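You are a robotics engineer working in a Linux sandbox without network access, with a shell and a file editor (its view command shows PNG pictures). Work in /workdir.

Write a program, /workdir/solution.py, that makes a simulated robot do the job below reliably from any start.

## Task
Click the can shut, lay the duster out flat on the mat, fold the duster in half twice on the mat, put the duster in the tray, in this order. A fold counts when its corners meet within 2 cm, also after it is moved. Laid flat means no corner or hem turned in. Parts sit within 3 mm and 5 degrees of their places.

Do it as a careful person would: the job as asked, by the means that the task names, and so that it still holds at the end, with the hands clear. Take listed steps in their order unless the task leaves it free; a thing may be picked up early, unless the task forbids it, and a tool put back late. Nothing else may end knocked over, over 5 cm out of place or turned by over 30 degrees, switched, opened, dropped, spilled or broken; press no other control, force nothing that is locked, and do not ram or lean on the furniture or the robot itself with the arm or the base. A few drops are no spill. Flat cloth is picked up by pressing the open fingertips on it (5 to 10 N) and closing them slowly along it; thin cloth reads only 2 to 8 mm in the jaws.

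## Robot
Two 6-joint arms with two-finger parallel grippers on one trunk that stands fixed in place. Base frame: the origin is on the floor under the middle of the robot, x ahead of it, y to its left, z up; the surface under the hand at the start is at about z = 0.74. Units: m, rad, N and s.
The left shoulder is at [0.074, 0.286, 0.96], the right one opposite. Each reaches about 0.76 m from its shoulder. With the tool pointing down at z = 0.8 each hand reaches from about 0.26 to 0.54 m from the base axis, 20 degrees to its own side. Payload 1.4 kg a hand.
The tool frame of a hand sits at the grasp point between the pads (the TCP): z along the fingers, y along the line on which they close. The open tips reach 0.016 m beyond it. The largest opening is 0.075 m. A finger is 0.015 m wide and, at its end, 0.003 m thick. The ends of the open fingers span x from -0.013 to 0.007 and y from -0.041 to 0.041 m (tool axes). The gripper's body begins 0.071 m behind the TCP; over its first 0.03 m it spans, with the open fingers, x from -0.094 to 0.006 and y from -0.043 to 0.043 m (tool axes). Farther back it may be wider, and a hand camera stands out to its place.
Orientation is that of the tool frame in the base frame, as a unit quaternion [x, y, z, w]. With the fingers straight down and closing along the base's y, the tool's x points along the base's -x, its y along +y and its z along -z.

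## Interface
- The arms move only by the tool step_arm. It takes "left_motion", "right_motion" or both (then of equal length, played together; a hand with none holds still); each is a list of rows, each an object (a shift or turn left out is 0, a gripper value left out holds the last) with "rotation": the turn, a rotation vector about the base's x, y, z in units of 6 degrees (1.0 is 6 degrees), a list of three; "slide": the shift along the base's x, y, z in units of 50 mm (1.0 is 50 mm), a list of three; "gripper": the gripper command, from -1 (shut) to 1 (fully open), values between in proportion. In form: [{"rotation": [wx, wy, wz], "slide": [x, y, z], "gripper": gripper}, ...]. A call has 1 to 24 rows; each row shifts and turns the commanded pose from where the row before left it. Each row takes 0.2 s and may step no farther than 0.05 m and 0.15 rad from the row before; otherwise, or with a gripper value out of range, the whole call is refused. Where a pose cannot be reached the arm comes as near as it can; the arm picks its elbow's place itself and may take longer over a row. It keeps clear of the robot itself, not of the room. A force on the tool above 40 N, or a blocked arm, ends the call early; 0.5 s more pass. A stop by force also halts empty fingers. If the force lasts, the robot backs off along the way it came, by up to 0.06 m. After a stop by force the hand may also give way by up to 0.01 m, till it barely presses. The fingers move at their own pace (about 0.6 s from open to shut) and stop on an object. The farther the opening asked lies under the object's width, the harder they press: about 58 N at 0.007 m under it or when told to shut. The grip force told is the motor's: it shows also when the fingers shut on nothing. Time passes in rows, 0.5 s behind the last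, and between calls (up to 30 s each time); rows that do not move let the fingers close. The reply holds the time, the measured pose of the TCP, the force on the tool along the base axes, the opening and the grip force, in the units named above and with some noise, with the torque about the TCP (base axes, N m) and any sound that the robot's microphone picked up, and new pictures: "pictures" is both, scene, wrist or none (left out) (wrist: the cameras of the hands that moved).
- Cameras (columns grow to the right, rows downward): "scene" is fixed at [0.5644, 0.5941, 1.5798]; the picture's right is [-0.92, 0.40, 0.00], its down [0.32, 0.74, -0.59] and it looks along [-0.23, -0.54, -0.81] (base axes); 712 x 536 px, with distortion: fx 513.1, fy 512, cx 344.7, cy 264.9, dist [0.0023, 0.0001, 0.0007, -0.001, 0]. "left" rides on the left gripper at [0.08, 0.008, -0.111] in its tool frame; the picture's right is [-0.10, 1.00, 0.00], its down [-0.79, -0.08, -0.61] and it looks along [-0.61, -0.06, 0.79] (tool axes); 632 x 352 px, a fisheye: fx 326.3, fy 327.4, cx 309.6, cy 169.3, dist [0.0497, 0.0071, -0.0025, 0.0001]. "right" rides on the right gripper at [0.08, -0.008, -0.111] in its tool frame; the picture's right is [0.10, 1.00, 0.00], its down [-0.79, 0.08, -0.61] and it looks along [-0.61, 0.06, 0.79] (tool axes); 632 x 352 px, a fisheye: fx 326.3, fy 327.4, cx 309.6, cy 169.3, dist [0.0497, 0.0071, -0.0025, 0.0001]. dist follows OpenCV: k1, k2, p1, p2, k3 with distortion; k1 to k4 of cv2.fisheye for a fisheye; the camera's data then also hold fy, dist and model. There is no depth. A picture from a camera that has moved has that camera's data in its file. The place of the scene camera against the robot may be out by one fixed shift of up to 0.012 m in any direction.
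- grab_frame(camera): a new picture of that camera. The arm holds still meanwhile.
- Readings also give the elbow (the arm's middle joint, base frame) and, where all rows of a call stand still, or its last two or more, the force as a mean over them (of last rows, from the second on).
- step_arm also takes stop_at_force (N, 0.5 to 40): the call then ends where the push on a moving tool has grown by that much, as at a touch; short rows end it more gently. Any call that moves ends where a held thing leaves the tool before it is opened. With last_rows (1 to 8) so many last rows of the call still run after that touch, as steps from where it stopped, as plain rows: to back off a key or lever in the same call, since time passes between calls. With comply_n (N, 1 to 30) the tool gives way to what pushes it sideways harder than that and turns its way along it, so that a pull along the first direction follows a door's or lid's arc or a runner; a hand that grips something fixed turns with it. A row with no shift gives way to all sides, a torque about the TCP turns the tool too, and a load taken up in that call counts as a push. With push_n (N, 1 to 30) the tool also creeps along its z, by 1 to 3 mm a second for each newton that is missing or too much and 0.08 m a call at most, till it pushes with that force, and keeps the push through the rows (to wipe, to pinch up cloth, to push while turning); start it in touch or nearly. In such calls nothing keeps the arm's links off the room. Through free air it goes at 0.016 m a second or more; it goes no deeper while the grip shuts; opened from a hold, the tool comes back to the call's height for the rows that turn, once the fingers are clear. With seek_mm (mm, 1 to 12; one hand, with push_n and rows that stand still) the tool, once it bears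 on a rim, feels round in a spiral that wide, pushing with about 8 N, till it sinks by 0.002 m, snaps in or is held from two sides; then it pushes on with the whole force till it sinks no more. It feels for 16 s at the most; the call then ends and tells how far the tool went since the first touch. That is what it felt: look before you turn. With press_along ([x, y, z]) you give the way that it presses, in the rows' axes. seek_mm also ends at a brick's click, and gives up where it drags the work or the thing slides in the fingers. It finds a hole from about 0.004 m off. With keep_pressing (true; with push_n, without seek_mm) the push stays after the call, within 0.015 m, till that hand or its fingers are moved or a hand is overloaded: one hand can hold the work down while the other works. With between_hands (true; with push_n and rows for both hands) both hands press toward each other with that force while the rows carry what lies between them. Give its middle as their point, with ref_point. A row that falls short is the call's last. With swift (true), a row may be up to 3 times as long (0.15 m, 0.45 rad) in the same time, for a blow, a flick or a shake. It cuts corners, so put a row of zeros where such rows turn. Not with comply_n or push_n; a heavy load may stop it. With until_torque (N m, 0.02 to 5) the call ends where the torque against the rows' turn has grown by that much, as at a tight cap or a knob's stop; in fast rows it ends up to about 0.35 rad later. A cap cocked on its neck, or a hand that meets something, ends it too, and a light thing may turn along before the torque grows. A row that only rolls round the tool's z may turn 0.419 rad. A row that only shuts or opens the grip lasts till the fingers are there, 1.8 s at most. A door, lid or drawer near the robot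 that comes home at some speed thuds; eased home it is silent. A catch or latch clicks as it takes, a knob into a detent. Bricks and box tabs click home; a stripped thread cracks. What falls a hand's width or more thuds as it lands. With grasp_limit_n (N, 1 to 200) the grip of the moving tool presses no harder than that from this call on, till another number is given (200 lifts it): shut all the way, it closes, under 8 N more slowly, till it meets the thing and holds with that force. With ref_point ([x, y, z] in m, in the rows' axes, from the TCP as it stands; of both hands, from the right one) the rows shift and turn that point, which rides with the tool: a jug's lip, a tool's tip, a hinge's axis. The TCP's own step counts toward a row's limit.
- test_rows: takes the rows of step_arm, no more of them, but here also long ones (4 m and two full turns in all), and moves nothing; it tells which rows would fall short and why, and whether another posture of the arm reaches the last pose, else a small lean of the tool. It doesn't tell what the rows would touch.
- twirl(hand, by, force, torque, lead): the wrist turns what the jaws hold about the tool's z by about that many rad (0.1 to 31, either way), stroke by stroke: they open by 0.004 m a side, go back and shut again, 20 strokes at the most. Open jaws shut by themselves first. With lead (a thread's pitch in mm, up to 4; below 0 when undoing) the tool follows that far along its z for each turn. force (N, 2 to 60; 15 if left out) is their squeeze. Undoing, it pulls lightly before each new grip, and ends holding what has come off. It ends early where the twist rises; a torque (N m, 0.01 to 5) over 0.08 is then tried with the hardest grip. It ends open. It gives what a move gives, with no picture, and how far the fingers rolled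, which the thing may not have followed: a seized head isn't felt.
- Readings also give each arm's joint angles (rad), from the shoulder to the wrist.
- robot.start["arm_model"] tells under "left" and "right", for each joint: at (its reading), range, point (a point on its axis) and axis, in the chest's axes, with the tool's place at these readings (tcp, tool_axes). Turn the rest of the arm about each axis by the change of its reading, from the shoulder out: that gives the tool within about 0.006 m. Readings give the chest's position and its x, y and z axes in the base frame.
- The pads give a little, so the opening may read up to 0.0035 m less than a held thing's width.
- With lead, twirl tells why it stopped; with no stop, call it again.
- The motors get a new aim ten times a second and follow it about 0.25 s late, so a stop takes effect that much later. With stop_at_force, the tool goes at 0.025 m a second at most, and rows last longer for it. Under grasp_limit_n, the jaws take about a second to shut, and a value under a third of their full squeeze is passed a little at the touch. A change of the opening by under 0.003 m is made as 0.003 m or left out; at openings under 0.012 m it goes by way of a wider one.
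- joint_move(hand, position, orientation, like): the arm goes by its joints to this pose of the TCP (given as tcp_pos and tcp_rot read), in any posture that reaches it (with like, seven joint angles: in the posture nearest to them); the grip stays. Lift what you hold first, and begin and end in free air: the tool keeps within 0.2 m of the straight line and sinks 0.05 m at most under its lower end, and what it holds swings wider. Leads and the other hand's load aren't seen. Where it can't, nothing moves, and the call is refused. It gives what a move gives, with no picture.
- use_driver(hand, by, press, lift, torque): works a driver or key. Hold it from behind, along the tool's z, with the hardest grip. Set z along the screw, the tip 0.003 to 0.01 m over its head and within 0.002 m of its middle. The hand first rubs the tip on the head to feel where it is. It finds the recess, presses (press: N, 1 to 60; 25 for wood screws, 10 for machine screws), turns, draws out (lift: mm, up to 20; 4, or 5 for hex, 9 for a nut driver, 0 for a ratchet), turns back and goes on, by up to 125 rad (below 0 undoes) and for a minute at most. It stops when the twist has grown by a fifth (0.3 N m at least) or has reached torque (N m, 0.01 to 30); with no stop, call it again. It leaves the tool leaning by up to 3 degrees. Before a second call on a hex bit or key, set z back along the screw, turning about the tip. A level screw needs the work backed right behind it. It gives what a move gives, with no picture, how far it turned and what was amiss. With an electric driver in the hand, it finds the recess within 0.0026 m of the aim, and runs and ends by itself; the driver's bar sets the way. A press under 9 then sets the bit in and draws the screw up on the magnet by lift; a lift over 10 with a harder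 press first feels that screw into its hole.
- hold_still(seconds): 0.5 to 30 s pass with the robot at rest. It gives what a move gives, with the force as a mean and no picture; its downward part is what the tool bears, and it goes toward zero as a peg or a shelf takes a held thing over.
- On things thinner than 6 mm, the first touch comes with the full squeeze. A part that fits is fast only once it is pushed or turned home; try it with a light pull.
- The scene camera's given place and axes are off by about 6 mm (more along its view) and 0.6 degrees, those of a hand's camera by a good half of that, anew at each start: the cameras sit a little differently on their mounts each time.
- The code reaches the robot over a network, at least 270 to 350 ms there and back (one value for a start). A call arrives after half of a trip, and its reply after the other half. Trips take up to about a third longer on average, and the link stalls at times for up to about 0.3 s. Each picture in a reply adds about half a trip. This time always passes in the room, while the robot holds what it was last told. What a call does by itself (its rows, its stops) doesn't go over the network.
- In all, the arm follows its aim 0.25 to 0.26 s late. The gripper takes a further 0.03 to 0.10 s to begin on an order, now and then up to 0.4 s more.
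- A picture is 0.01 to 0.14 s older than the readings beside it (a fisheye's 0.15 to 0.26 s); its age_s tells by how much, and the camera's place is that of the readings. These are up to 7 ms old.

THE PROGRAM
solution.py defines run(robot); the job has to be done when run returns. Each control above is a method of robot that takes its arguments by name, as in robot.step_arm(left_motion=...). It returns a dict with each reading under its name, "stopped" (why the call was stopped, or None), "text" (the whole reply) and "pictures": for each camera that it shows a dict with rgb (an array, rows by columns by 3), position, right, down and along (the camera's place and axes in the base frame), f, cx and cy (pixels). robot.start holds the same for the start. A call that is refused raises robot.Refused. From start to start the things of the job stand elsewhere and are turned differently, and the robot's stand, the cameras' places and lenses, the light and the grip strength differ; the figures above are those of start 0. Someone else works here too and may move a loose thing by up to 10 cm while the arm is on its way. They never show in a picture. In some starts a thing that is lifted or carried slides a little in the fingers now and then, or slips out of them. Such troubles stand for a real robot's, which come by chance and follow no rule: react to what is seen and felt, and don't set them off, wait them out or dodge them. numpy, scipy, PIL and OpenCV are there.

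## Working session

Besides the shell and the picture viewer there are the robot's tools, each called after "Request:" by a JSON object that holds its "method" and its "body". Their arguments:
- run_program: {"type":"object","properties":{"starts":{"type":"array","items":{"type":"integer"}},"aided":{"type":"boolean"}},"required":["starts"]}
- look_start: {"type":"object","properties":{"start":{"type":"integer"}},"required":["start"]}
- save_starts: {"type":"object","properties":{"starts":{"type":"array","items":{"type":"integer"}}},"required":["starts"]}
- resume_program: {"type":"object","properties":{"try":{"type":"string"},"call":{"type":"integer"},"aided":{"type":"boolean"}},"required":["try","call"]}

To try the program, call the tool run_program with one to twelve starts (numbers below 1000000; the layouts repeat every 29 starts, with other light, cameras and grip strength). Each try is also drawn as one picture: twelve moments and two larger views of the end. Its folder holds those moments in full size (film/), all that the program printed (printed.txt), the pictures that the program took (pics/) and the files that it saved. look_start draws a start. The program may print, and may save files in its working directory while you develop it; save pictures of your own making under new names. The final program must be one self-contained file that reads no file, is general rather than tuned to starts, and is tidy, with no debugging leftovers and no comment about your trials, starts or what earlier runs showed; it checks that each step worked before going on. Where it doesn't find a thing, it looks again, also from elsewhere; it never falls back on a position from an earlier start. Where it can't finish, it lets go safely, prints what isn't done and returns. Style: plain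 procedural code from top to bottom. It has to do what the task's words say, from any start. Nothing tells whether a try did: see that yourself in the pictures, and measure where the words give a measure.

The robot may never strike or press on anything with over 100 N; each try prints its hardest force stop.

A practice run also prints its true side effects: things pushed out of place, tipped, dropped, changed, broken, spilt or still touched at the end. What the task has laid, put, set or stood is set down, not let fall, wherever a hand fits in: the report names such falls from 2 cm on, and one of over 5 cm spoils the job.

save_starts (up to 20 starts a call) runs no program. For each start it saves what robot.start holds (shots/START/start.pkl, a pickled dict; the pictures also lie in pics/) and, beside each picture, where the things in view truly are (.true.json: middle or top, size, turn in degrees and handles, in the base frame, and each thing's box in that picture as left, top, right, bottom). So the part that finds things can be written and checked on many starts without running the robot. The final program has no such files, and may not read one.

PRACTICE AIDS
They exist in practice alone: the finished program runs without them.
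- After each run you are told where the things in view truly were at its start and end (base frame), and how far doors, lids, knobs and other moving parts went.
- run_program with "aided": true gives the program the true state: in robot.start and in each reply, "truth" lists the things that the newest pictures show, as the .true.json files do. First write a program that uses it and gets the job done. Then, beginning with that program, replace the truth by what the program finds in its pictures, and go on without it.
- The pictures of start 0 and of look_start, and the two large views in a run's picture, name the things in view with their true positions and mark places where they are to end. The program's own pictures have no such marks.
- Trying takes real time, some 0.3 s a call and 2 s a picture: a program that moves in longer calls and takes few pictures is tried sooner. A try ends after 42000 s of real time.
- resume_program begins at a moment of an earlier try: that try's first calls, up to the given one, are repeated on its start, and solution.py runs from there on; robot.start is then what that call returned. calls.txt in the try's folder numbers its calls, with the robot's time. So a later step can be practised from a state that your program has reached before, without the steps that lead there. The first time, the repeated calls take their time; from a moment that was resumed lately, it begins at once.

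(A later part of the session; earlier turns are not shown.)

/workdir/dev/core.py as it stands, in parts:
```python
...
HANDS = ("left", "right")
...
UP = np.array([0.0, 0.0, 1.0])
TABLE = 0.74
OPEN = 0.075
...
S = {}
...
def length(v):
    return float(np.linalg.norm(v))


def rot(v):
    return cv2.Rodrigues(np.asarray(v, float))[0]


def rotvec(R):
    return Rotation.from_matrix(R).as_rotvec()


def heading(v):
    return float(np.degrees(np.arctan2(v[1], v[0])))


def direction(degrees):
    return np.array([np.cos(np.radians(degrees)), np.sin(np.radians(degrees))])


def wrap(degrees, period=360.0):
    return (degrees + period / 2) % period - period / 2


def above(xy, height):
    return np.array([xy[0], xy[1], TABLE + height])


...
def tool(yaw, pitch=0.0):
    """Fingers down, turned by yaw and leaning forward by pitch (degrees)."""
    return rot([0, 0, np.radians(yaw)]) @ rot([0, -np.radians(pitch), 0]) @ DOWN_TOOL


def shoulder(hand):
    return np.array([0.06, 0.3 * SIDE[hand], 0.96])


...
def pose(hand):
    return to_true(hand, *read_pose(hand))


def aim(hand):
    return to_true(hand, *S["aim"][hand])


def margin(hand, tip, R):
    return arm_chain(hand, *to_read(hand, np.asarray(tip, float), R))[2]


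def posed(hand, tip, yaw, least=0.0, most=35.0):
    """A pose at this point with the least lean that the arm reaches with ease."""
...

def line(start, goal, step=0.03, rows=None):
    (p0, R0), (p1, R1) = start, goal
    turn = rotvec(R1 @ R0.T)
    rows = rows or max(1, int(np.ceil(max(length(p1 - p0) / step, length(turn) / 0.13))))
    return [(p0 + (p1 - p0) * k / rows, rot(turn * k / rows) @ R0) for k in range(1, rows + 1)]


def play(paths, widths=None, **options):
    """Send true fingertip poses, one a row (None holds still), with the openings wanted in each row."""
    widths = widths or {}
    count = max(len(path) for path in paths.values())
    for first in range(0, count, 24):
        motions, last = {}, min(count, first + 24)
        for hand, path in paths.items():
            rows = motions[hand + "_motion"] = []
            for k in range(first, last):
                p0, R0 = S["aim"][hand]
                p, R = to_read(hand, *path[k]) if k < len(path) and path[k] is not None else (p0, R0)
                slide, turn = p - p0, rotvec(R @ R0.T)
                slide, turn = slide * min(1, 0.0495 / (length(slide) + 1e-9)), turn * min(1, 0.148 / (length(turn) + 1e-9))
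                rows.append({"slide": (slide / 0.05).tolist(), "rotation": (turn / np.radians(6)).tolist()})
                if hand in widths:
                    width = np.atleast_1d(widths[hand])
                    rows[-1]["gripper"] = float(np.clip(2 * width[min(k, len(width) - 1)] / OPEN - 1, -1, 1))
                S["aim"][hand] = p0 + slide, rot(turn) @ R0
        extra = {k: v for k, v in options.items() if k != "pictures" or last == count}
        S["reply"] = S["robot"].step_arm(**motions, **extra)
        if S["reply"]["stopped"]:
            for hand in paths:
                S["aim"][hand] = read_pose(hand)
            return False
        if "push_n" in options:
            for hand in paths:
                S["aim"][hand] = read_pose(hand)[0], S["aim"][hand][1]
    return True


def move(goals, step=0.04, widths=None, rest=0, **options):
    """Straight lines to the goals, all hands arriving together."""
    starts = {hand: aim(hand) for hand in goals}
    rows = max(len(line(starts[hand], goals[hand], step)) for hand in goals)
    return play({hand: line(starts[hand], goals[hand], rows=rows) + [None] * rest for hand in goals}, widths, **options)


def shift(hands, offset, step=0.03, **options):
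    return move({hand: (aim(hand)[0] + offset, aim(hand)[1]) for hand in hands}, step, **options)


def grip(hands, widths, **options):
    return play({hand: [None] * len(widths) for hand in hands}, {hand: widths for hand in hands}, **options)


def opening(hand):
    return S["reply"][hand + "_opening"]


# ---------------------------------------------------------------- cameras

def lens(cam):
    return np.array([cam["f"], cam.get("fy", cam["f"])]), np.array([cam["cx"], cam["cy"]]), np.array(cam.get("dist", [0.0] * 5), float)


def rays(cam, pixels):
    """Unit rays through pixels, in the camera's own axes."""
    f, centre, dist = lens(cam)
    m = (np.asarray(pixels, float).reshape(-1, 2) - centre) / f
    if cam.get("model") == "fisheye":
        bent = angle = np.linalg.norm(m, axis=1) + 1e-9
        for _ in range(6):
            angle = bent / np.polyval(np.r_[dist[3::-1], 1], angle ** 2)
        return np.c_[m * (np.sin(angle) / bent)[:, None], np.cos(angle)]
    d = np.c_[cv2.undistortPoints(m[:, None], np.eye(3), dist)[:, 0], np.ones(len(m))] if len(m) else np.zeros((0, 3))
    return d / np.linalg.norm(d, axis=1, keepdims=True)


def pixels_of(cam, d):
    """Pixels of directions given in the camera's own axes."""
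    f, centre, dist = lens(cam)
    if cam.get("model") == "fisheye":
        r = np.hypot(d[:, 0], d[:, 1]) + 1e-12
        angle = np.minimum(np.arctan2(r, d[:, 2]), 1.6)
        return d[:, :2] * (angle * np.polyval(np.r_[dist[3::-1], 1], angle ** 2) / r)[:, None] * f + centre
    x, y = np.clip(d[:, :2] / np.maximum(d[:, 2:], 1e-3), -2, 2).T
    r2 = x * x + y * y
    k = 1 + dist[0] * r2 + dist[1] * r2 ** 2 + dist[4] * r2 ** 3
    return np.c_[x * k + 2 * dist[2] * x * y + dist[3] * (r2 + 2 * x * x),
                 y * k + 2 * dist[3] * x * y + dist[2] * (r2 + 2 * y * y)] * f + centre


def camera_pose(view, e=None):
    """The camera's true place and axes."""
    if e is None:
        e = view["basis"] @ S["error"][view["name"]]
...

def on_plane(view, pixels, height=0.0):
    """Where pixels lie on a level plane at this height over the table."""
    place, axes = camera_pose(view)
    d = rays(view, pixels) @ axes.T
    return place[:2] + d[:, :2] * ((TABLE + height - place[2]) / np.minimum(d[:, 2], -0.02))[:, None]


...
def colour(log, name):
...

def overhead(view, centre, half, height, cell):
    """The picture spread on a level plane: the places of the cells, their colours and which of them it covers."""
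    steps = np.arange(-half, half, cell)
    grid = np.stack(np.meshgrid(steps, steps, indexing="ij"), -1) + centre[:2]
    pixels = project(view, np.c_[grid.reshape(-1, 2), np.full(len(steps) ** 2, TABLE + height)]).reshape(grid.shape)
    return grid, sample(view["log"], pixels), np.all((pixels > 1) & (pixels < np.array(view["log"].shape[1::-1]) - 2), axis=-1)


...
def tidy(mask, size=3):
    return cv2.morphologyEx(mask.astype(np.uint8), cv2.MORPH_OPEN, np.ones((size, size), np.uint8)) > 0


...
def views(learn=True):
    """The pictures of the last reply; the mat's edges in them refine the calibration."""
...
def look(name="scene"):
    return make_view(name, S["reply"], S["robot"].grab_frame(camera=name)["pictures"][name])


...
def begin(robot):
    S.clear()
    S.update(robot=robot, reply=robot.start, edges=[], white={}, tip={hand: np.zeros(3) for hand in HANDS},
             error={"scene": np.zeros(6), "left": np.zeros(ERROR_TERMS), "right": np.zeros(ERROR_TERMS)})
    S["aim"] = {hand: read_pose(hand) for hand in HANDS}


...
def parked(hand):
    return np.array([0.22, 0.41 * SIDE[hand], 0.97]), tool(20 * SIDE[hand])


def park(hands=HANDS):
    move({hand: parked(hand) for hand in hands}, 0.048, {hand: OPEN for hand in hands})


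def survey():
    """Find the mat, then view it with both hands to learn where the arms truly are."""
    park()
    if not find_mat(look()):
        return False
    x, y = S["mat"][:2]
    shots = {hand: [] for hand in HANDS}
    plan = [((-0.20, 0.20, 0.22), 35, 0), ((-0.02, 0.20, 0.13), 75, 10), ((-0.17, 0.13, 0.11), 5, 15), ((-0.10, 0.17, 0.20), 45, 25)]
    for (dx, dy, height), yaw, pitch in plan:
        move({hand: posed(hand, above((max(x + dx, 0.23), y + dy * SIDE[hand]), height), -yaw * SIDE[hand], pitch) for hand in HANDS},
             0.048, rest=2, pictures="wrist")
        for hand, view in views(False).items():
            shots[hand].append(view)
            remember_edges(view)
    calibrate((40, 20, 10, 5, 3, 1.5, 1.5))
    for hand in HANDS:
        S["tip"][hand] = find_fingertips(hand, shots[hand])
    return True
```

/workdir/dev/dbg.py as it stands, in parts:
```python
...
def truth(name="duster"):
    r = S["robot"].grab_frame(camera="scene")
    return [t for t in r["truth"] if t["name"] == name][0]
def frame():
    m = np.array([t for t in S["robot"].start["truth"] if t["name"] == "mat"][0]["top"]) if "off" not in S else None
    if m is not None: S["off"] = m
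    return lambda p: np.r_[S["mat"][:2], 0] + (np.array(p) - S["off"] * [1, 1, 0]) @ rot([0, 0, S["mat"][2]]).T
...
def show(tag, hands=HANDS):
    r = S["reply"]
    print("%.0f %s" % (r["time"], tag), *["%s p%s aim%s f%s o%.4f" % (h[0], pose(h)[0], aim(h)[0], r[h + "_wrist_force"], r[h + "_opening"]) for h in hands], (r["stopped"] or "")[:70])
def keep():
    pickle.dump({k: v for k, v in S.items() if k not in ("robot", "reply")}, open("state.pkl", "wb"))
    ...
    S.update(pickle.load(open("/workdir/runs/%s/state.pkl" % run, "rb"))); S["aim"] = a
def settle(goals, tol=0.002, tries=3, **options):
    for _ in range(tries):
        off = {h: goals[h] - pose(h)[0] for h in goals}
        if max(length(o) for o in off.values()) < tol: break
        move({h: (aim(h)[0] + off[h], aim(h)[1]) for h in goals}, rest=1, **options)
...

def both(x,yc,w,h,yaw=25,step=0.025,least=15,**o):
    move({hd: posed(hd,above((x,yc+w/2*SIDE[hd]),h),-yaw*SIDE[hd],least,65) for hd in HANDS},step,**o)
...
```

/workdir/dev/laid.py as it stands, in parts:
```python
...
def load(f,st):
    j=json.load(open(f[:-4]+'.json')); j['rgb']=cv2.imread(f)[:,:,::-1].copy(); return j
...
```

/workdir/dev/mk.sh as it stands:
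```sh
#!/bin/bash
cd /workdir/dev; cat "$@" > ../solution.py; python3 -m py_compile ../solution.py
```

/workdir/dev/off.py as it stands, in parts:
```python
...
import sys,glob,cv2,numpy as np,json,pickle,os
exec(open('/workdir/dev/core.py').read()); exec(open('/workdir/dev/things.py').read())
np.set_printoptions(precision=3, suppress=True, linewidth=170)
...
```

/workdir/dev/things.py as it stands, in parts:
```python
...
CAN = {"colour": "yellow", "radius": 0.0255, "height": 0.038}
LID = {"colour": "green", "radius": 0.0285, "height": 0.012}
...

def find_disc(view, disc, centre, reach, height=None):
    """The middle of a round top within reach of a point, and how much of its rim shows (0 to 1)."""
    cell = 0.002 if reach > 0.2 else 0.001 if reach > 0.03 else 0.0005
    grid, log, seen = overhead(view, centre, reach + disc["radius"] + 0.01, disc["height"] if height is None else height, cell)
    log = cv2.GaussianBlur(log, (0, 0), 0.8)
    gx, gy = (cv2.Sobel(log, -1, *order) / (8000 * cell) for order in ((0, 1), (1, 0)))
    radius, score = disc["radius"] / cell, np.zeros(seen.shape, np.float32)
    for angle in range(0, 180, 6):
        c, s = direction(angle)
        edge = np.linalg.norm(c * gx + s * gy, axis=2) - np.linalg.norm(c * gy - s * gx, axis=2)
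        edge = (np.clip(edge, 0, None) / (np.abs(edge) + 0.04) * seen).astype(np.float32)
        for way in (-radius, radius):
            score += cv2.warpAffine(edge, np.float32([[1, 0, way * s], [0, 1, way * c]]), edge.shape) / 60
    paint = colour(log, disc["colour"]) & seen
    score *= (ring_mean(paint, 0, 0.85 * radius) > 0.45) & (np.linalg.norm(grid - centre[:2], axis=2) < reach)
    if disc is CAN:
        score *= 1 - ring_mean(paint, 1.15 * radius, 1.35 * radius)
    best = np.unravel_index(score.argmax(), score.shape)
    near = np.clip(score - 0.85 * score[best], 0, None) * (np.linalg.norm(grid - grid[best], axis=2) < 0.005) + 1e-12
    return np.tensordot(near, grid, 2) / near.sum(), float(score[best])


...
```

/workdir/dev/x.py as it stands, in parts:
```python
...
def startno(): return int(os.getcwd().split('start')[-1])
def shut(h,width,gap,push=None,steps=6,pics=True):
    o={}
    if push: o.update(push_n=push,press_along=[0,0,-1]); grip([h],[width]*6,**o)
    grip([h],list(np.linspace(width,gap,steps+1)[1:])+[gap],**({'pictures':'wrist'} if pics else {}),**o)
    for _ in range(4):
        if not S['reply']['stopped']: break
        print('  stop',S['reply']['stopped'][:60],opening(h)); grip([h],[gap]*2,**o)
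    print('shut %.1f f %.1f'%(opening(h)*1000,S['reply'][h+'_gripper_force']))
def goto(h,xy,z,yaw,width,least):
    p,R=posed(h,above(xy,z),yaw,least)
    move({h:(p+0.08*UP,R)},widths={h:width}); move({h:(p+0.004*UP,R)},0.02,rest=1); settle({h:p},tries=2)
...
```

View /workdir/start0/pics/000_scene.png

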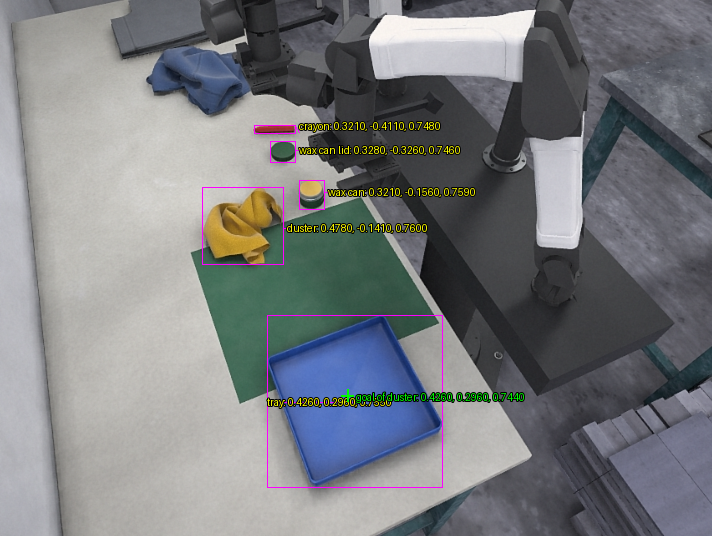

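```bash
cd /workdir/dev; python3 - <<'E'
import json,glob,numpy as np
for n in range(29):
    T={}
    for f in glob.glob(f'/workdir/shots/{n}/pics/*.true.json'):
        for t in json.load(open(f))['things']: T[t['name']+('_top' if 'top' in t and t['name']=='tray' else '')]=t
    m=np.array(T['mat']['top'][:2])
    def r(k): return (np.round((np.array(T[k]['centre'][:2]))*100)).astype(int).tolist() if k in T else None
    print(n,'mat',np.round(m*100).astype(int).tolist(),'can',r('wax can'),'lid',r('wax can lid'),'dus',r('duster'),'tray',r('tray'),round((T['tray']['yaw']+45)%90-45),[ (k[:6],r(k)) for k in T if k not in('mat','wax can','wax can lid','duster','tray','tray_top')])
E
python3 laid.py 018 3 0.3
```

```text
0 mat [41, 6] can [32, -16] lid [33, -33] dus [48, -14] tray [43, 30] -1 [('crayon', [32, -41])]
1 mat [41, 6] can [30, -14] lid [27, -26] dus [49, -22] tray [46, 34] -10 [('crayon', [32, -41])]
2 mat [46, 6] can [38, -19] lid [36, -30] dus [56, -27] tray [48, 25] -32 [('crayon', [37, -41])]
3 mat [46, 0] can [36, -19] lid [36, -28] dus [56, -24] tray [40, 27] 6 [('crayon', [37, -46])]
4 mat [46, 10] can [34, -14] lid [34, -25] dus [54, -19] tray [50, 38] 10 [('crayon', [37, -36]), ('blue s', [48, -62])]
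5 mat [46, 20] can [38, -2] lid [33, -14] dus [57, -3] tray [53, 40] 21 [('crayon', [37, -26])]
6 mat [41, 16] can [29, -10] lid [34, -22] dus [51, -14] tray [47, 40] 7 [('crayon', [32, -31])]
7 mat [36, 20] can [27, -2] lid [28, -16] dus [48, 1] tray [45, 48] -16 [('crayon', [27, -26])]
8 mat [41, 16] can [25, -9] lid [34, -18] dus [48, -7] tray [42, 40] 20 [('crayon', [32, -31])]
9 mat [41, 16] can [28, -8] lid [31, -19] dus [53, -13] tray [45, 41] 17 [('crayon', [32, -31])]
10 mat [41, 6] can [34, -14] lid [30, -31] dus [49, -17] tray [37, 28] -3 [('crayon', [32, -41])]
11 mat [46, 10] can [39, -15] lid [50, -27] dus [51, -9] tray [50, 31] -17 [('crayon', [37, -36]), ('blue s', [48, -62])]
12 mat [46, 0] can [39, -36] lid [32, -25] dus [51, -22] tray [45, 27] -26 [('crayon', [37, -46])]
13 mat [41, 6] can [35, -15] lid [32, -29] dus [47, -24] tray [46, 31] 17 [('crayon', [32, -41])]
14 mat [46, 10] can [29, -11] lid [38, -11] dus [56, -15] tray [40, 30] -1 [('crayon', [37, -36])]
15 mat [41, 10] can [21, -10] lid [34, -22] dus [52, -18] tray [36, 38] 19 [('crayon', [32, -36])]
16 mat [46, 6] can [38, -13] lid [34, -28] dus [52, -23] tray [56, 28] -25 [('crayon', [37, -41])]
17 mat [46, 10] can [31, -27] lid [38, -11] dus [52, -22] tray [55, 32] 17 [('crayon', [37, -36])]
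18 mat [46, 10] can [32, -9] lid [35, -26] dus [53, -19] tray [51, 29] -10 [('crayon', [37, -36]), ('blue s', [48, -62])]
19 mat [41, 0] can [32, -24] lid [33, -33] dus [47, -30] tray [49, 27] 6 [('crayon', [32, -46])]
20 mat [46, 20] can [36, -6] lid [39, -18] dus [56, -2] tray [51, 41] -5 [('crayon', [37, -26])]
21 mat [41, 16] can [38, -23] lid [32, -8] dus [54, -15] tray [44, 40] -39 [('crayon', [32, -31]), ('blue s', [42, -57])]
22 mat [46, 10] can [41, -9] lid [34, -25] dus [52, -14] tray [49, 33] -20 [('crayon', [37, -36])]
23 mat [46, 10] can [31, -18] lid [30, -27] dus [50, -13] tray [51, 31] 23 [('crayon', [37, -36])]
24 mat [46, 20] can [32, -2] lid [48, -19] dus [54, -1] tray [42, 40] -5 [('blue s', [48, -52]), ('crayon', [37, -26])]
25 mat [46, 10] can [40, -12] lid [32, -20] dus [55, -21] tray [42, 31] 11 [('crayon', [37, -36])]
26 mat [46, 20] can [32, -3] lid [42, -17] dus [56, -2] tray [44, 41] -18 [('crayon', [37, -26])]
27 mat [41, 6] can [29, -14] lid [30, -28] dus [51, -13] tray [40, 32] -14 [('crayon', [32, -41])]
28 mat [36, 0] can [28, -20] lid [22, -29] dus [44, -26] tray [43, 24] 26 [('crayon', [27, -46])]
```

View /workdir/tmp/a.png

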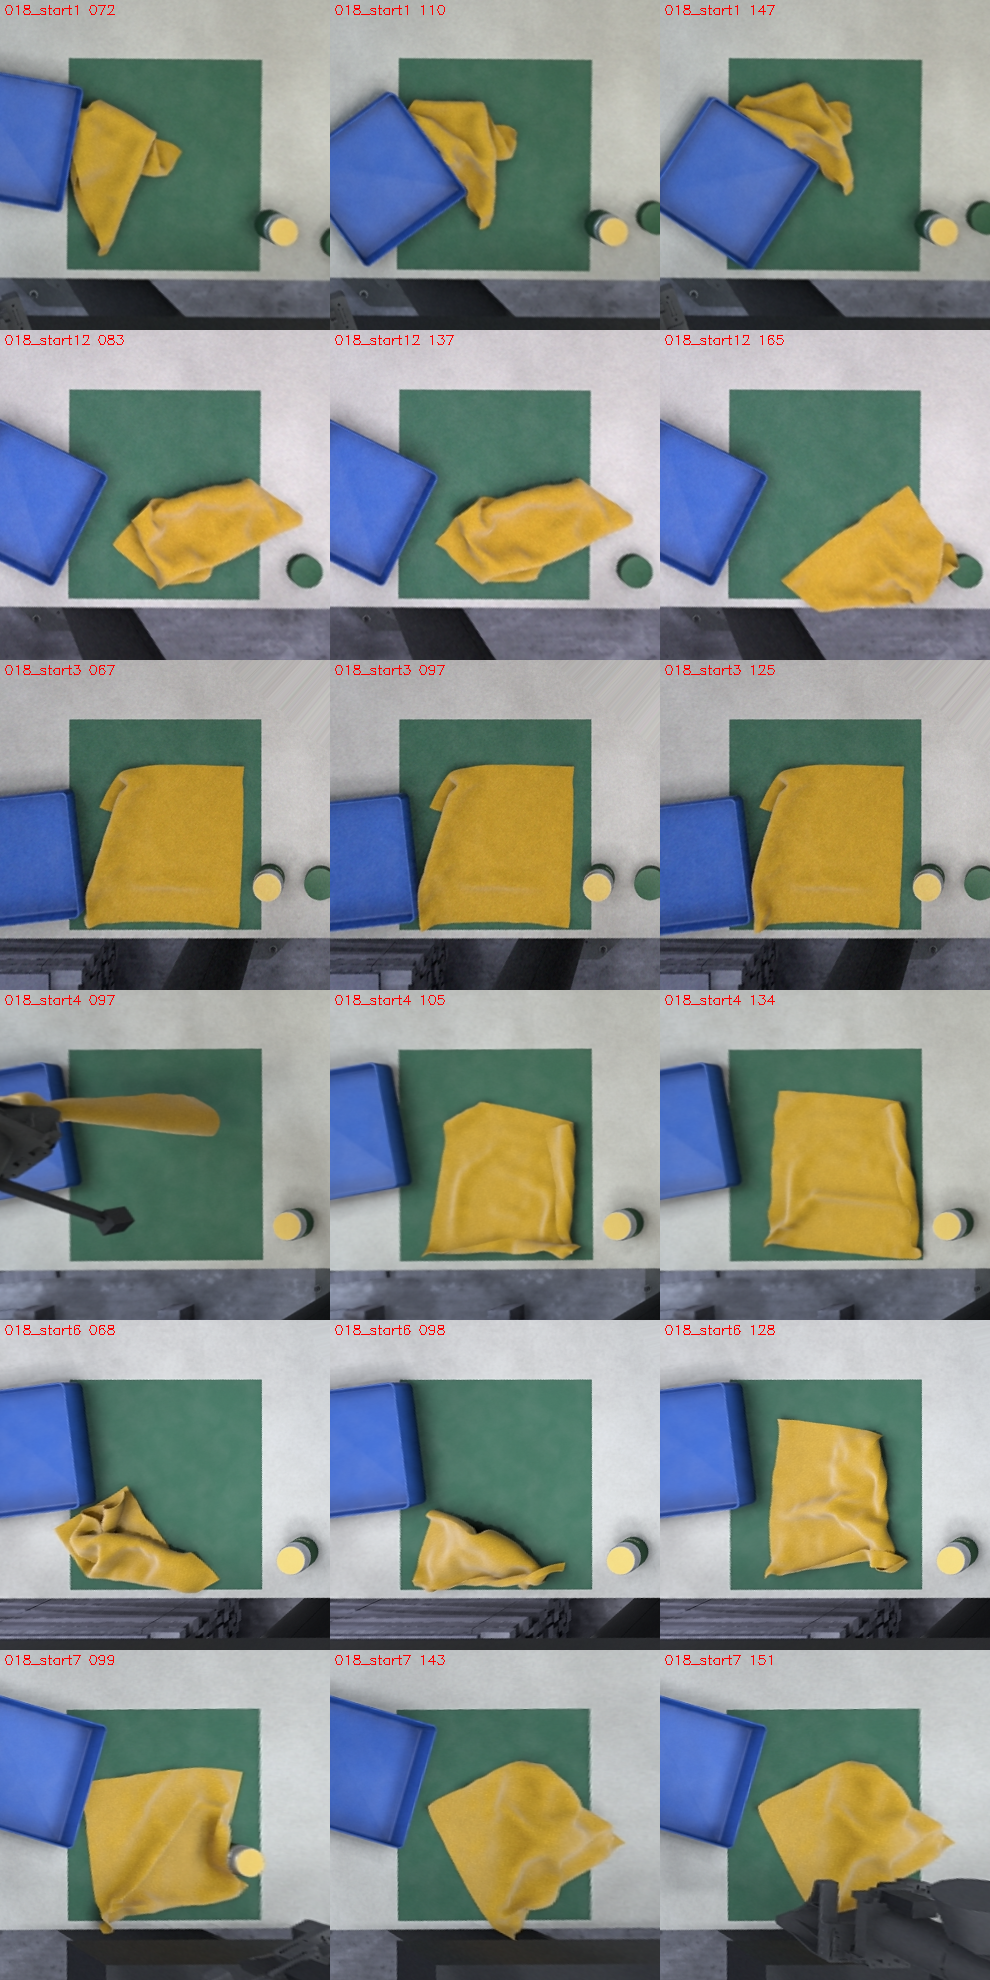

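```bash
cd /workdir/dev; python3 - <<'E'
import cv2,numpy as np,glob
a=cv2.imread('/workdir/start0/pics/000_left.png'); b=cv2.imread('/workdir/start0/pics/000_right.png')
ims=[cv2.imread(f'/workdir/shots/{n}/pics/000_scene.png') for n in (3,5)]
ims=[cv2.resize(i,(632,int(i.shape[0]*632/i.shape[1]))) for i in ims]
h=min(i.shape[0] for i in ims)
cv2.imwrite('/workdir/tmp/a.png',np.vstack([np.hstack([cv2.resize(a,(632,352)),cv2.resize(b,(632,352))]),np.hstack([i[:h] for i in ims])]))
E
ls /workdir/shots/0/pics /workdir/runs/018_start3 /workdir/runs/018_start3/film; head -c 1500 /workdir/runs/018_start3/calls.txt
```

```text
/workdir/runs/018_start3:
calls.txt
film
film.png
pics
printed.txt
solution.py
state.pkl

/workdir/runs/018_start3/film:
00_0s.png
01_15s.png
02_31s.png
03_43s.png
04_56s.png
05_84s.png
06_111s.png
07_128s.png
08_150s.png
09_176s.png
10_199s.png
11_220s.png

/workdir/shots/0/pics:
000_left.json
000_left.png
000_left.true.json
000_right.json
000_right.png
000_right.true.json
000_scene.json
000_scene.png
000_scene.true.json
1 2.5 s step_arm
2 2.9 s grab_frame
3 6.1 s step_arm
4 8.9 s step_arm
5 12.6 s step_arm
6 15.5 s step_arm
7 18.9 s step_arm
8 19.2 s grab_frame
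9 21.5 s step_arm
10 23.3 s step_arm
11 24.6 s step_arm
12 26.3 s step_arm
13 27.8 s step_arm
14 29.0 s step_arm
15 31.0 s step_arm
16 32.3 s step_arm
17 33.5 s step_arm
18 35.2 s step_arm
19 37.3 s step_arm
20 40.7 s step_arm
21 43.0 s step_arm
22 43.3 s grab_frame
23 45.1 s step_arm
24 49.9 s step_arm
25 51.8 s step_arm
26 53.0 s step_arm
27 55.7 s step_arm
28 56.0 s grab_frame
29 61.6 s step_arm
30 63.2 s step_arm
31 64.5 s step_arm
32 66.3 s step_arm
33 78.0 s step_arm
34 79.4 s step_arm
35 83.9 s step_arm
36 85.5 s step_arm
37 86.8 s step_arm
38 88.0 s step_arm
39 89.9 s step_arm
40 110.7 s step_arm
41 112.2 s step_arm
42 114.0 s step_arm
43 117.4 s step_arm
44 119.5 s step_arm
45 120.2 s grab_frame
46 122.3 s step_arm
47 125.2 s step_arm
48 127.7 s step_arm
49 129.5 s step_arm
50 131.0 s step_arm
51 133.7 s step_arm
52 134.0 s grab_frame
53 138.8 s step_arm
54 140.4 s step_arm
55 141.8 s step_arm
56 143.1 s step_arm
57 144.9 s step_arm
58 146.8 s step_arm
59 148.2 s step_arm
60 149.7 s step_arm
61 151.3 s step_arm
62 152.7 s step_arm
63 153.9 s step_arm
64 155.8 s step_arm
65 157.7 s step_arm
66 159.1 s step_arm
67 161.0 s step_arm
68 162.7 s step_arm
69 164.0 s step_arm
70 165.3 s step_arm
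71 167.1 s step_arm
72 168.9 s step_arm
73 170.4 s step_arm
74 172.2 s step_arm
75 173.7 s step_arm
76 176.3 s step_arm
77 176.7 s grab_fram
```

View /workdir/tmp/a.png

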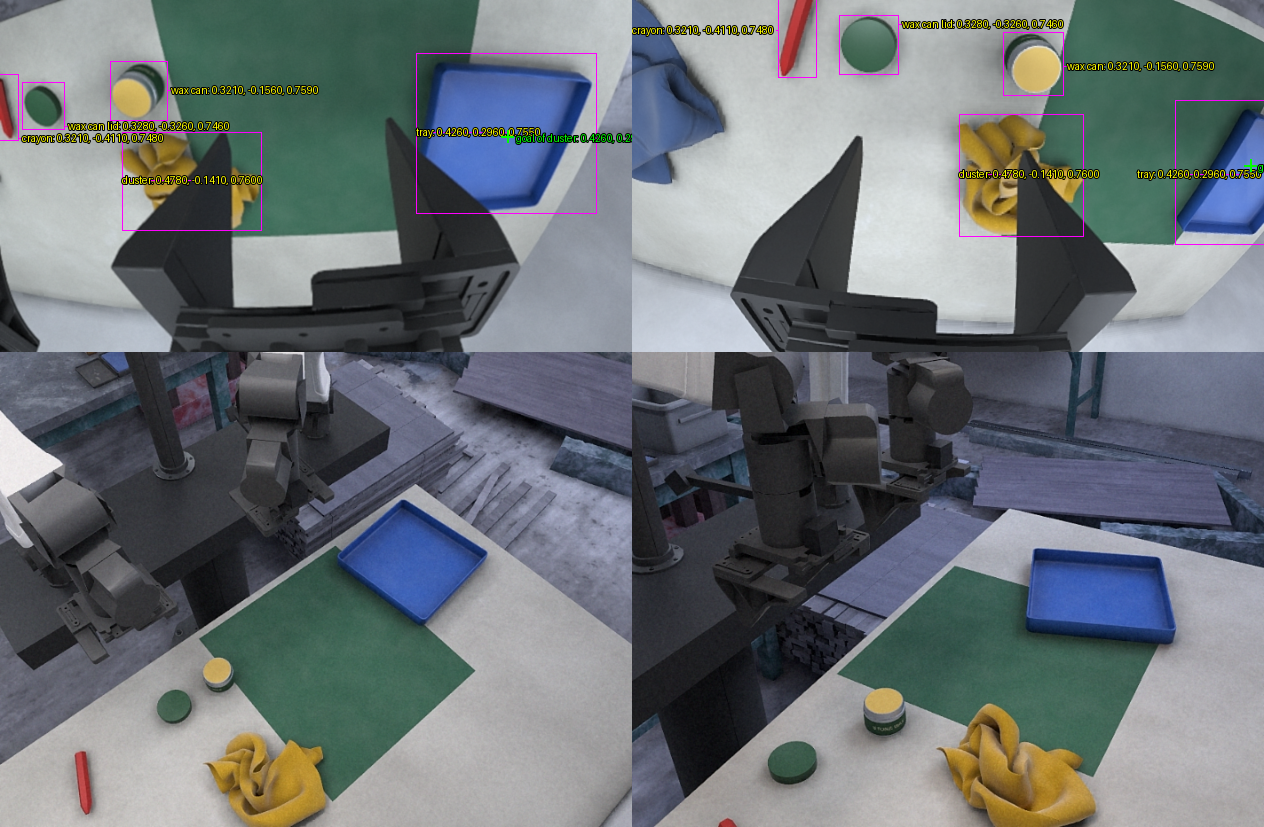

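```bash
cd /workdir/dev; python3 - <<'E'
s=open('core.py').read()
old=s[s.index("def line("):s.index("def play(")]
new='''def line(hand, start, goal, step=0.03, rows=None):
    """Poses along a straight way; the wrist rolls the way round that it can."""
    (p0, R0), (p1, R1) = start, goal
    y0, y1 = (heading(p - shoulder(hand)) + wrap(heading(R[:, 1]) - 90 - heading(p - shoulder(hand))) for p, R in (start, goal))
    L0, L1 = tool(y0).T @ R0, tool(y1).T @ R1
    lean = rotvec(L1 @ L0.T)
    rows = rows or max(1, int(np.ceil(max(length(p1 - p0) / step, np.hypot(length(lean), np.radians(y1 - y0)) / 0.13))))
    return [(p0 + (p1 - p0) * t, tool(y0 + (y1 - y0) * t) @ rot(lean * t) @ L0) for t in np.arange(1, rows + 1) / rows]


'''
s=s.replace(old,new)
s=s.replace("len(line(starts[hand], goals[hand], step))","len(line(hand, starts[hand], goals[hand], step))").replace("line(starts[hand], goals[hand], rows=rows)","line(hand, starts[hand], goals[hand], rows=rows)")
s=s.replace('''def opening(hand):
    return S["reply"][hand + "_opening"]
''','''def opening(hand):
    return S["reply"][hand + "_opening"]


def height(hand):
    return pose(hand)[0][2] - TABLE


def settle(places, tolerance=0.002, tries=3, **options):
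    """Make up for the joints' friction till the fingertips read at these places."""
    for _ in range(tries):
        off = {hand: places[hand] - pose(hand)[0] for hand in places}
        if not tolerance < max(map(length, off.values())) < 0.03:
            break
        move({hand: (aim(hand)[0] + off[hand], aim(hand)[1]) for hand in places}, rest=1, **options)
    return max(length(places[hand] - pose(hand)[0]) for hand in places) < 0.008


def travel(goals, level=0.12, widths=None, **options):
    """Go to the goals over the top of everything on the table."""
    paths = {}
    for hand, (p, R) in goals.items():
        here = aim(hand)
        rise = (above(here[0], level), here[1]) if here[0][2] < TABLE + level - 0.01 else here
        over = (above(p, level), R) if p[2] < TABLE + level - 0.01 else (p, R)
        paths[hand] = line(hand, here, rise, 0.035) + line(hand, rise, over, 0.045) + line(hand, over, (p, R), 0.025) + [None] * 2
    return play(paths, widths, **options)


def shut(hands, rows=3, **options):
    """Close the fingers; true if each hand then holds something."""
    grip(hands, list(np.linspace(max(map(opening, hands)), 0, rows + 1)[1:]), **options)
    for _ in range(3):
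        if S["reply"]["stopped"]:
            grip(hands, [0], **options)
    return holding(hands)


def holding(hands):
    return all(opening(hand) > 0.0003 for hand in hands)


def hand_points(tip, R, width):
    """Points on the fingers, the gripper's body and the camera."""
    fingers = [(x, side * (width / 2 + 0.003 + 0.27 * s), -s) for s in (0, 0.015, 0.03, 0.05, 0.07) for side in (-1, 1)
               for x in (0.004, -0.006 - 0.45 * s, -0.016 - 0.9 * s)]
    body = [(x, y, -s) for x in (0.005, -0.045, -0.097) for y in (-0.05, 0, 0.05) for s in (0.087, 0.13, 0.18)]
    return tip + np.array(fingers + body + [(0.04, 0, -0.135), (0.08, 0, -0.115), (0.095, 0, -0.13)]) @ R.T


def clearance(points, posts):
    """The least distance from points to upright posts given by their tops."""
    d = points[:, None] - posts[None]
    d[..., 2] = np.maximum(d[..., 2], 0)
    return float(np.sqrt((d ** 2).sum(2).min())) if len(posts) else 1.0
''')
s=s.replace('''def park(hands=HANDS):
    move({hand: parked(hand) for hand in hands}, 0.048, {hand: OPEN for hand in hands})
''','''def park(hands=HANDS):
    travel({hand: parked(hand) for hand in hands}, widths={hand: OPEN for hand in hands})
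''')
open('core.py','w').write(s)
s=open('things.py').read()
s=s.replace("def find_disc(view, disc, centre, reach, height=None):","def find_disc(view, disc, centre, reach, level=None):").replace('disc["height"] if height is None else height','disc["height"] if level is None else level')
s+='''

def ring(centre, radius, top):
    return np.array([above(centre + radius * direction(a), top) for a in range(0, 360, 15)])


def clutter(view, centre, reach):
    """Posts on the coloured things that lie round a point."""
    grid, log, seen = overhead(view, centre, reach, 0.005, 0.003)
    mask = tidy((np.ptp(log, axis=2) > 0.45) & (log.max(2) > 4) & ~colour(log, "green") & seen, 2)
    return np.c_[grid[mask], np.where(colour(log, "yellow")[mask], TABLE + 0.06, TABLE + 0.03)][::2]
'''
open('things.py','w').write(s)
s=open('dbg.py').read()
s=s[:s.index("def settle(")]+s[s.index("def both("):]
open('dbg.py','w').write(s)
s=open('x.py').read()
s=s[:s.index("def shut(")]+s[s.index("def goto("):]
open('x.py','w').write(s)
E
sed -i 's/def on_plane(view, pixels, height=0.0)/def on_plane(view, pixels, level=0.0)/; s/((TABLE + height - place\[2\])/((TABLE + level - place[2])/; s/def overhead(view, centre, half, height, cell)/def overhead(view, centre, half, level, cell)/; s/np.full(len(steps) \*\* 2, TABLE + height)/np.full(len(steps) ** 2, TABLE + level)/; s/for (dx, dy, height), yaw, pitch in plan/for (dx, dy, level), yaw, pitch in plan/; s/y + dy \* SIDE\[hand\]), height)/y + dy * SIDE[hand]), level)/; s/def above(xy, height)/def above(xy, level)/; s/xy\[1\], TABLE + height\]/xy[1], TABLE + level]/' core.py
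cat > can.py <<'E'


# ---------------------------------------------------------------- the can

def stance(hand, xy, level, width, posts, yaw=None):
    """The way to turn the hand at a point that is easy to reach and clear of the posts."""
    outward = heading(xy - shoulder(hand)[:2])

    def cost(turn):
        p, R = posed(hand, above(xy, level), turn, 0, 20)
        return (abs(wrap(turn - (outward if yaw is None else yaw))) / 90 + 5 * (1 + R[2, 2]) + 30 * max(0, 0.15 - margin(hand, p, R))
                + 150 * max(0, 0.025 - clearance(hand_points(p, R, width), posts)))

    return posed(hand, above(xy, level), min(outward + np.arange(-90, 91, 15), key=cost), 0, 20)[1]


def hand_view(hand):
    return views()[hand] if hand in S["reply"].get("pictures", {}) else look(hand)


def search(disc, hand):
    """Find a disc in the scene picture, or else by sweeping the hand's camera over the table."""
    centre = S["mat"][:2] + [0, -0.2]
    xy, score = find_disc(look(), disc, centre, 0.4)
    for spot in ((-0.08, -0.05), (0.06, -0.05), (-0.08, -0.25), (0.0, 0.12)):
        if score > 0.35:
            break
        travel({hand: posed(hand, above(centre + spot, 0.24), 0)}, pictures="wrist")
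        xy, score = find_disc(hand_view(hand), disc, centre + spot, 0.22)
    return xy if score > 0.35 else None


def take_lid(hand, lid, can):
    R = stance(hand, lid, 0.002, OPEN, ring(can, 0.028, 0.04))
    travel({hand: (above(lid, 0.12), R)}, widths={hand: OPEN}, pictures="wrist")
    view = hand_view(hand)
    lid, score = find_disc(view, LID, lid, 0.13)
    print("lid", lid, score)
    if score < 0.35:
        return False
    seen, score = find_disc(view, CAN, can, 0.13)
    can = seen if score > 0.35 else can
    R = stance(hand, lid, 0.002, OPEN, np.vstack([ring(can, 0.028, 0.04), clutter(view, lid, 0.12)]))
    travel({hand: (above(lid, 0.04), R)}, pictures="wrist")
    lid, score = find_disc(hand_view(hand), LID, lid, 0.025)
    print("lid", lid, score, heading(R[:, 1]) - 90, R[2, 2])
    if score < 0.35:
        return False
    spot = lid + 0.004 * R[:2, 0]
    settle({hand: above(spot, 0.022)}, 0.003)
    shift([hand], -0.016 * UP, 0.008, rest=1)
    settle({hand: above(spot, 0.002)})
    show("at lid", [hand])
    grip([hand], [0], grasp_limit_n=16)
    show("shut", [hand])
    if 0.05 < opening(hand) < 0.064:
        S["lid_level"] = height(hand)
        return True
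    grip([hand], [OPEN] * 2)
    return False


def lid_in_hand(hand, view):
    """Where the middle of the held lid's top lies from the fingertips, in the tool's axes."""
    tip, R = pose(hand)
    xy, score = find_disc(view, LID, tip[:2], 0.02, height(hand) + LID["height"] - S["lid_level"])
    print("in hand", score)
    return R.T @ np.r_[xy - tip[:2], LID["height"] - S["lid_level"]] if score > 0.25 else None


def put_lid_on(hand, can):
    R = stance(hand, can, 0.04, 0.06, np.zeros((0, 3)))
    ahead = -R[:2, 0]
    travel({hand: (above(can + 0.01 * ahead, 0.17), R)}, pictures="wrist")
    view = hand_view(hand)
    held = lid_in_hand(hand, view)
    can, score = find_disc(view, CAN, can, 0.13)
    print("can", can, score, "held", held)
    if score < 0.35 or held is None:
        return None
    spot = can - (R @ held)[:2]
    move({hand: (above(spot, 0.055), R)}, 0.025, rest=1)
    settle({hand: above(spot, 0.047)}, 0.0012, 4)
    show("over", [hand]); look(hand)
    grip([hand], [0] * 8, push_n=20, seek_mm=6, press_along=[0, 0, -1], pictures="wrist")
    show("seek", [hand]); print(S["reply"]["text"][:260], [k for k in S["reply"] if "tcp" not in k and "left" not in k and "right" not in k])
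    return can


def press_lid(hand, can):
    R = aim(hand)[1]
    grip([hand], [OPEN] * 2, grasp_limit_n=200)
    shift([hand], 0.05 * UP, rest=2, pictures="wrist")
    xy, score = find_disc(hand_view(hand), LID, can, 0.025, 0.043)
    print("on can", xy, score)
    move({hand: (above(xy + 0.004 * R[:2, 0], 0.06), R)}, 0.02, {hand: 0.02}, rest=2)
    settle({hand: above(xy + 0.004 * R[:2, 0], 0.052)})
    grip([hand], [0.02] * 12, push_n=30, press_along=[0, 0, -1])
    show("press", [hand]); print([l for l in S["reply"]["text"].split("\n") if "left" not in l and "right" not in l])
    shift([hand], 0.05 * UP)
E
cat > e15.py <<'E'
def run(robot):
    begin(robot); survey(); keep(); park(['left'])
    h='right'; park([h])
    can=search(CAN,h); lid=search(LID,h); print(can,lid)
    if take_lid(h,lid,can):
        can=put_lid_on(h,can)
        if can is not None: press_lid(h,can)
    park(); look()
E
./mk.sh core.py things.py can.py dbg.py x.py e15.py; grep -n "height" core.py things.py | head -20
```

```text
core.py:205:def height(hand):
core.py:305:    """Where pixels lie on a level plane at this height over the table."""
things.py:5:CAN = {"colour": "yellow", "radius": 0.0255, "height": 0.038}
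things.py:6:LID = {"colour": "green", "radius": 0.0285, "height": 0.012}
things.py:20:    grid, log, seen = overhead(view, centre, reach + disc["radius"] + 0.01, disc["height"] if level is None else level, cell)
```

Request:
{"method": "run_program", "body": {"starts": [0,11,15,28], "aided": true}}

```text
start 0: the program crashed; ended at 26 s after 10 calls; force stops 0; side effects: none; picture: runs/019_start0/film.png
truly, at the start (base frame, m): wax can middle [0.321, -0.156, 0.759], turned -100.0 degrees; wax can lid middle [0.328, -0.326, 0.746], turned 99.0 degrees; duster middle [0.478, -0.141, 0.76], its own corners [[0.409, -0.117, 0.741], [0.409, -0.22, 0.752], [0.515, -0.112, 0.741], [0.473, -0.033, 0.742]], 24% lying open; mat top [0.41, 0.055, 0.74], turned -90.0 degrees; tray top [0.426, 0.296, 0.744], turned -91.0 degrees; crayon middle [0.321, -0.411, 0.748], turned -20.0 degrees; tray middle [0.426, 0.296, 0.755], turned -91.0 degrees
truly, at the end (base frame, m): wax can middle [0.321, -0.156, 0.759], turned -100.0 degrees; wax can lid middle [0.328, -0.326, 0.746], turned 99.0 degrees; duster middle [0.478, -0.141, 0.76], its own corners [[0.409, -0.117, 0.741], [0.409, -0.22, 0.752], [0.515, -0.112, 0.741], [0.473, -0.033, 0.742]], 24% lying open; mat top [0.41, 0.055, 0.74], turned -90.0 degrees; tray top [0.426, 0.296, 0.744], turned -91.0 degrees; crayon middle [0.321, -0.411, 0.748], turned -20.0 degrees; tray middle [0.426, 0.296, 0.755], turned -91.0 degrees; blue shorts middle [0.425, -0.675, 0.766], its own corners (two of the hem, then the upper outer ends) [[0.453, -0.598, 0.741], [0.461, -0.775, 0.741], [0.42, -0.664, 0.761], [0.45, -0.655, 0.768]], the middle of its top edge [0.465, -0.604, 0.765], 21% lying open
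[ 0.324 -0.156] [ 0.331 -0.324]
Traceback (most recent call last):
  File "solution.py", line 746, in run
    if take_lid(h,lid,can):
       ~~~~~~~~^^^^^^^^^^^
  File "solution.py", line 620, in take_lid
    R = stance(hand, lid, 0.002, OPEN, ring(can, 0.028, 0.04))
  File "solution.py", line 733, in stance
    for pitch in range(-15,most+1,5):
                 ~~~~~^^^^^^^^^^^^^^
TypeError: only integer scalar arrays can be converted to a scalar index

start 11: the program crashed; ended at 26 s after 10 calls; force stops 0; side effects: none; picture: runs/019_start11/film.png
truly, at the start (base frame, m): wax can middle [0.387, -0.15, 0.759], turned 86.0 degrees; wax can lid middle [0.495, -0.271, 0.746], turned -38.0 degrees; duster middle [0.513, -0.088, 0.757], its own corners [[0.421, -0.098, 0.741], [0.456, -0.155, 0.756], [0.541, -0.003, 0.741], [0.478, -0.008, 0.741]], 22% lying open; mat top [0.46, 0.105, 0.74], turned -90.0 degrees; tray top [0.502, 0.306, 0.744], turned -107.0 degrees; crayon middle [0.371, -0.361, 0.748], turned -20.0 degrees; blue shorts middle [0.475, -0.625, 0.766], its own corners (two of the hem, then the upper outer ends) [[0.503, -0.548, 0.741], [0.511, -0.725, 0.741], [0.47, -0.614, 0.761], [0.5, -0.605, 0.768]], the middle of its top edge [0.515, -0.554, 0.765], 21% lying open; tray middle [0.502, 0.306, 0.755], turned -107.0 degrees
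truly, at the end (base frame, m): wax can middle [0.387, -0.15, 0.759], turned 86.0 degrees; wax can lid middle [0.495, -0.271, 0.746], turned -38.0 degrees; duster middle [0.513, -0.088, 0.757], its own corners [[0.421, -0.098, 0.741], [0.456, -0.155, 0.756], [0.541, -0.003, 0.741], [0.478, -0.008, 0.741]], 22% lying open; mat top [0.46, 0.105, 0.74], turned -90.0 degrees; tray top [0.502, 0.306, 0.744], turned -107.0 degrees; crayon middle [0.371, -0.361, 0.748], turned -20.0 degrees; tray middle [0.502, 0.306, 0.755], turned -107.0 degrees; blue shorts middle [0.475, -0.625, 0.766], its own corners (two of the hem, then the upper outer ends) [[0.503, -0.548, 0.741], [0.511, -0.725, 0.741], [0.47, -0.614, 0.761], [0.5, -0.605, 0.768]], the middle of its top edge [0.515, -0.554, 0.765], 21% lying open
[ 0.378 -0.149] [ 0.486 -0.269]
Traceback (most recent call last):
  File "solution.py", line 746, in run
    if take_lid(h,lid,can):
       ~~~~~~~~^^^^^^^^^^^
  File "solution.py", line 620, in take_lid
    R = stance(hand, lid, 0.002, OPEN, ring(can, 0.028, 0.04))
  File "solution.py", line 733, in stance
    for pitch in range(-15,most+1,5):
                 ~~~~~^^^^^^^^^^^^^^
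TypeError: only integer scalar arrays can be converted to a scalar index

start 15: the program crashed; ended at 25 s after 10 calls; force stops 0; side effects: none; picture: runs/019_start15/film.png
truly, at the start (base frame, m): wax can middle [0.212, -0.103, 0.759], turned 34.0 degrees; wax can lid middle [0.344, -0.216, 0.746], turned -109.0 degrees; duster middle [0.517, -0.18, 0.759], its own corners [[0.463, -0.181, 0.741], [0.438, -0.257, 0.751], [0.563, -0.149, 0.741], [0.533, -0.083, 0.746]], 25% lying open; mat top [0.41, 0.105, 0.74], turned -90.0 degrees; tray top [0.363, 0.381, 0.744], turned -71.0 degrees; crayon middle [0.321, -0.361, 0.748], turned -20.0 degrees; tray middle [0.363, 0.381, 0.755], turned -71.0 degrees
truly, at the end (base frame, m): wax can middle [0.212, -0.103, 0.759], turned 34.0 degrees; wax can lid middle [0.344, -0.216, 0.746], turned -109.0 degrees; duster middle [0.517, -0.18, 0.759], its own corners [[0.463, -0.181, 0.741], [0.438, -0.257, 0.751], [0.563, -0.149, 0.741], [0.533, -0.083, 0.746]], 25% lying open; mat top [0.41, 0.105, 0.74], turned -90.0 degrees; tray top [0.363, 0.381, 0.744], turned -71.0 degrees; crayon middle [0.321, -0.361, 0.748], turned -20.0 degrees; tray middle [0.363, 0.381, 0.755], turned -71.0 degrees; blue shorts middle [0.425, -0.625, 0.766], its own corners (two of the hem, then the upper outer ends) [[0.453, -0.548, 0.741], [0.461, -0.725, 0.741], [0.42, -0.614, 0.761], [0.45, -0.605, 0.768]], the middle of its top edge [0.465, -0.554, 0.765], 21% lying open
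[ 0.212 -0.106] [ 0.346 -0.218]
Traceback (most recent call last):
  File "solution.py", line 746, in run
    if take_lid(h,lid,can):
       ~~~~~~~~^^^^^^^^^^^
  File "solution.py", line 620, in take_lid
    R = stance(hand, lid, 0.002, OPEN, ring(can, 0.028, 0.04))
  File "solution.py", line 733, in stance
    for pitch in range(-15,most+1,5):
                 ~~~~~^^^^^^^^^^^^^^
TypeError: only integer scalar arrays can be converted to a scalar index

start 28: the program crashed; ended at 26 s after 10 calls; force stops 0; side effects: none; picture: runs/019_start28/film.png
truly, at the start (base frame, m): wax can middle [0.283, -0.196, 0.759], turned -30.0 degrees; wax can lid middle [0.217, -0.286, 0.746], turned 5.0 degrees; duster middle [0.441, -0.258, 0.759], its own corners [[0.388, -0.242, 0.741], [0.371, -0.327, 0.752], [0.492, -0.225, 0.742], [0.449, -0.146, 0.744]], 24% lying open; mat top [0.36, 0.005, 0.74], turned -90.0 degrees; tray top [0.429, 0.245, 0.744], turned -64.0 degrees; crayon middle [0.271, -0.461, 0.748], turned -20.0 degrees; tray middle [0.429, 0.245, 0.755], turned -64.0 degrees
truly, at the end (base frame, m): wax can middle [0.283, -0.196, 0.759], turned -30.0 degrees; wax can lid middle [0.217, -0.286, 0.746], turned 5.0 degrees; duster middle [0.441, -0.258, 0.759], its own corners [[0.388, -0.242, 0.741], [0.371, -0.327, 0.752], [0.492, -0.225, 0.742], [0.449, -0.146, 0.744]], 24% lying open; mat top [0.36, 0.005, 0.74], turned -90.0 degrees; tray top [0.429, 0.245, 0.744], turned -64.0 degrees; crayon middle [0.271, -0.461, 0.748], turned -20.0 degrees; tray middle [0.429, 0.245, 0.755], turned -64.0 degrees; blue shorts middle [0.375, -0.725, 0.766], its own corners (two of the hem, then the upper outer ends) [[0.403,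 -0.648, 0.741], [0.411, -0.825, 0.741], [0.37, -0.714, 0.761], [0.4, -0.705, 0.768]], the middle of its top edge [0.415, -0.654, 0.765], 21% lying open
[ 0.279 -0.203] [ 0.213 -0.292]
Traceback (most recent call last):
  File "solution.py", line 746, in run
    if take_lid(h,lid,can):
       ~~~~~~~~^^^^^^^^^^^
  File "solution.py", line 620, in take_lid
    R = stance(hand, lid, 0.002, OPEN, ring(can, 0.028, 0.04))
  File "solution.py", line 733, in stance
    for pitch in range(-15,most+1,5):
                 ~~~~~^^^^^^^^^^^^^^
TypeError: only integer scalar arrays can be converted to a scalar index
```

```bash
cd /workdir/dev; cat >> dbg.py <<'E'
def dist(c): return [round(length(c[i]-c[j])*100) for i,j in [(0,1),(1,2),(2,3),(3,0),(0,2),(1,3)]]
def startno(): return int(os.getcwd().split('start')[-1])
def corners(): return frame()(truth()['own_corners'])
def report(tag):
    t=truth(); c=frame()(t['own_corners']); print(tag,'open %.2f top %.3f'%(t['lies_open'],t['top_z']),dist(c)); return c,frame()(t['centre']),t['lies_open']
E
cat > mk.sh <<'E'
#!/bin/bash
cd /workdir/dev; cat "$@" > ../solution.py; python3 - <<'P'
import ast,builtins,collections
src=open('/workdir/solution.py').read(); t=ast.parse(src)
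c=collections.Counter(n.name for n in t.body if isinstance(n,ast.FunctionDef))
print('dups',[k for k,v in c.items() if v>1])
g={}; exec(src,g)
import symtable
def walk(s):
    for y in s.get_symbols():
        if y.is_global() and y.is_referenced() and y.get_name() not in g and not hasattr(builtins,y.get_name()): print('undefined',y.get_name(),'in',s.get_name())
        if s.get_type()=='function' and y.is_local() and y.get_name() in c: print('shadow',y.get_name(),'in',s.get_name())
    for k in s.get_children(): walk(k)
walk(symtable.symtable(src,'s','exec'))
P
E
./mk.sh core.py things.py can.py dbg.py e15.py
```

```text
dups []
shadow margin in arm_chain
shadow dist in rays
shadow dist in pixels_of
shadow run in restore
```

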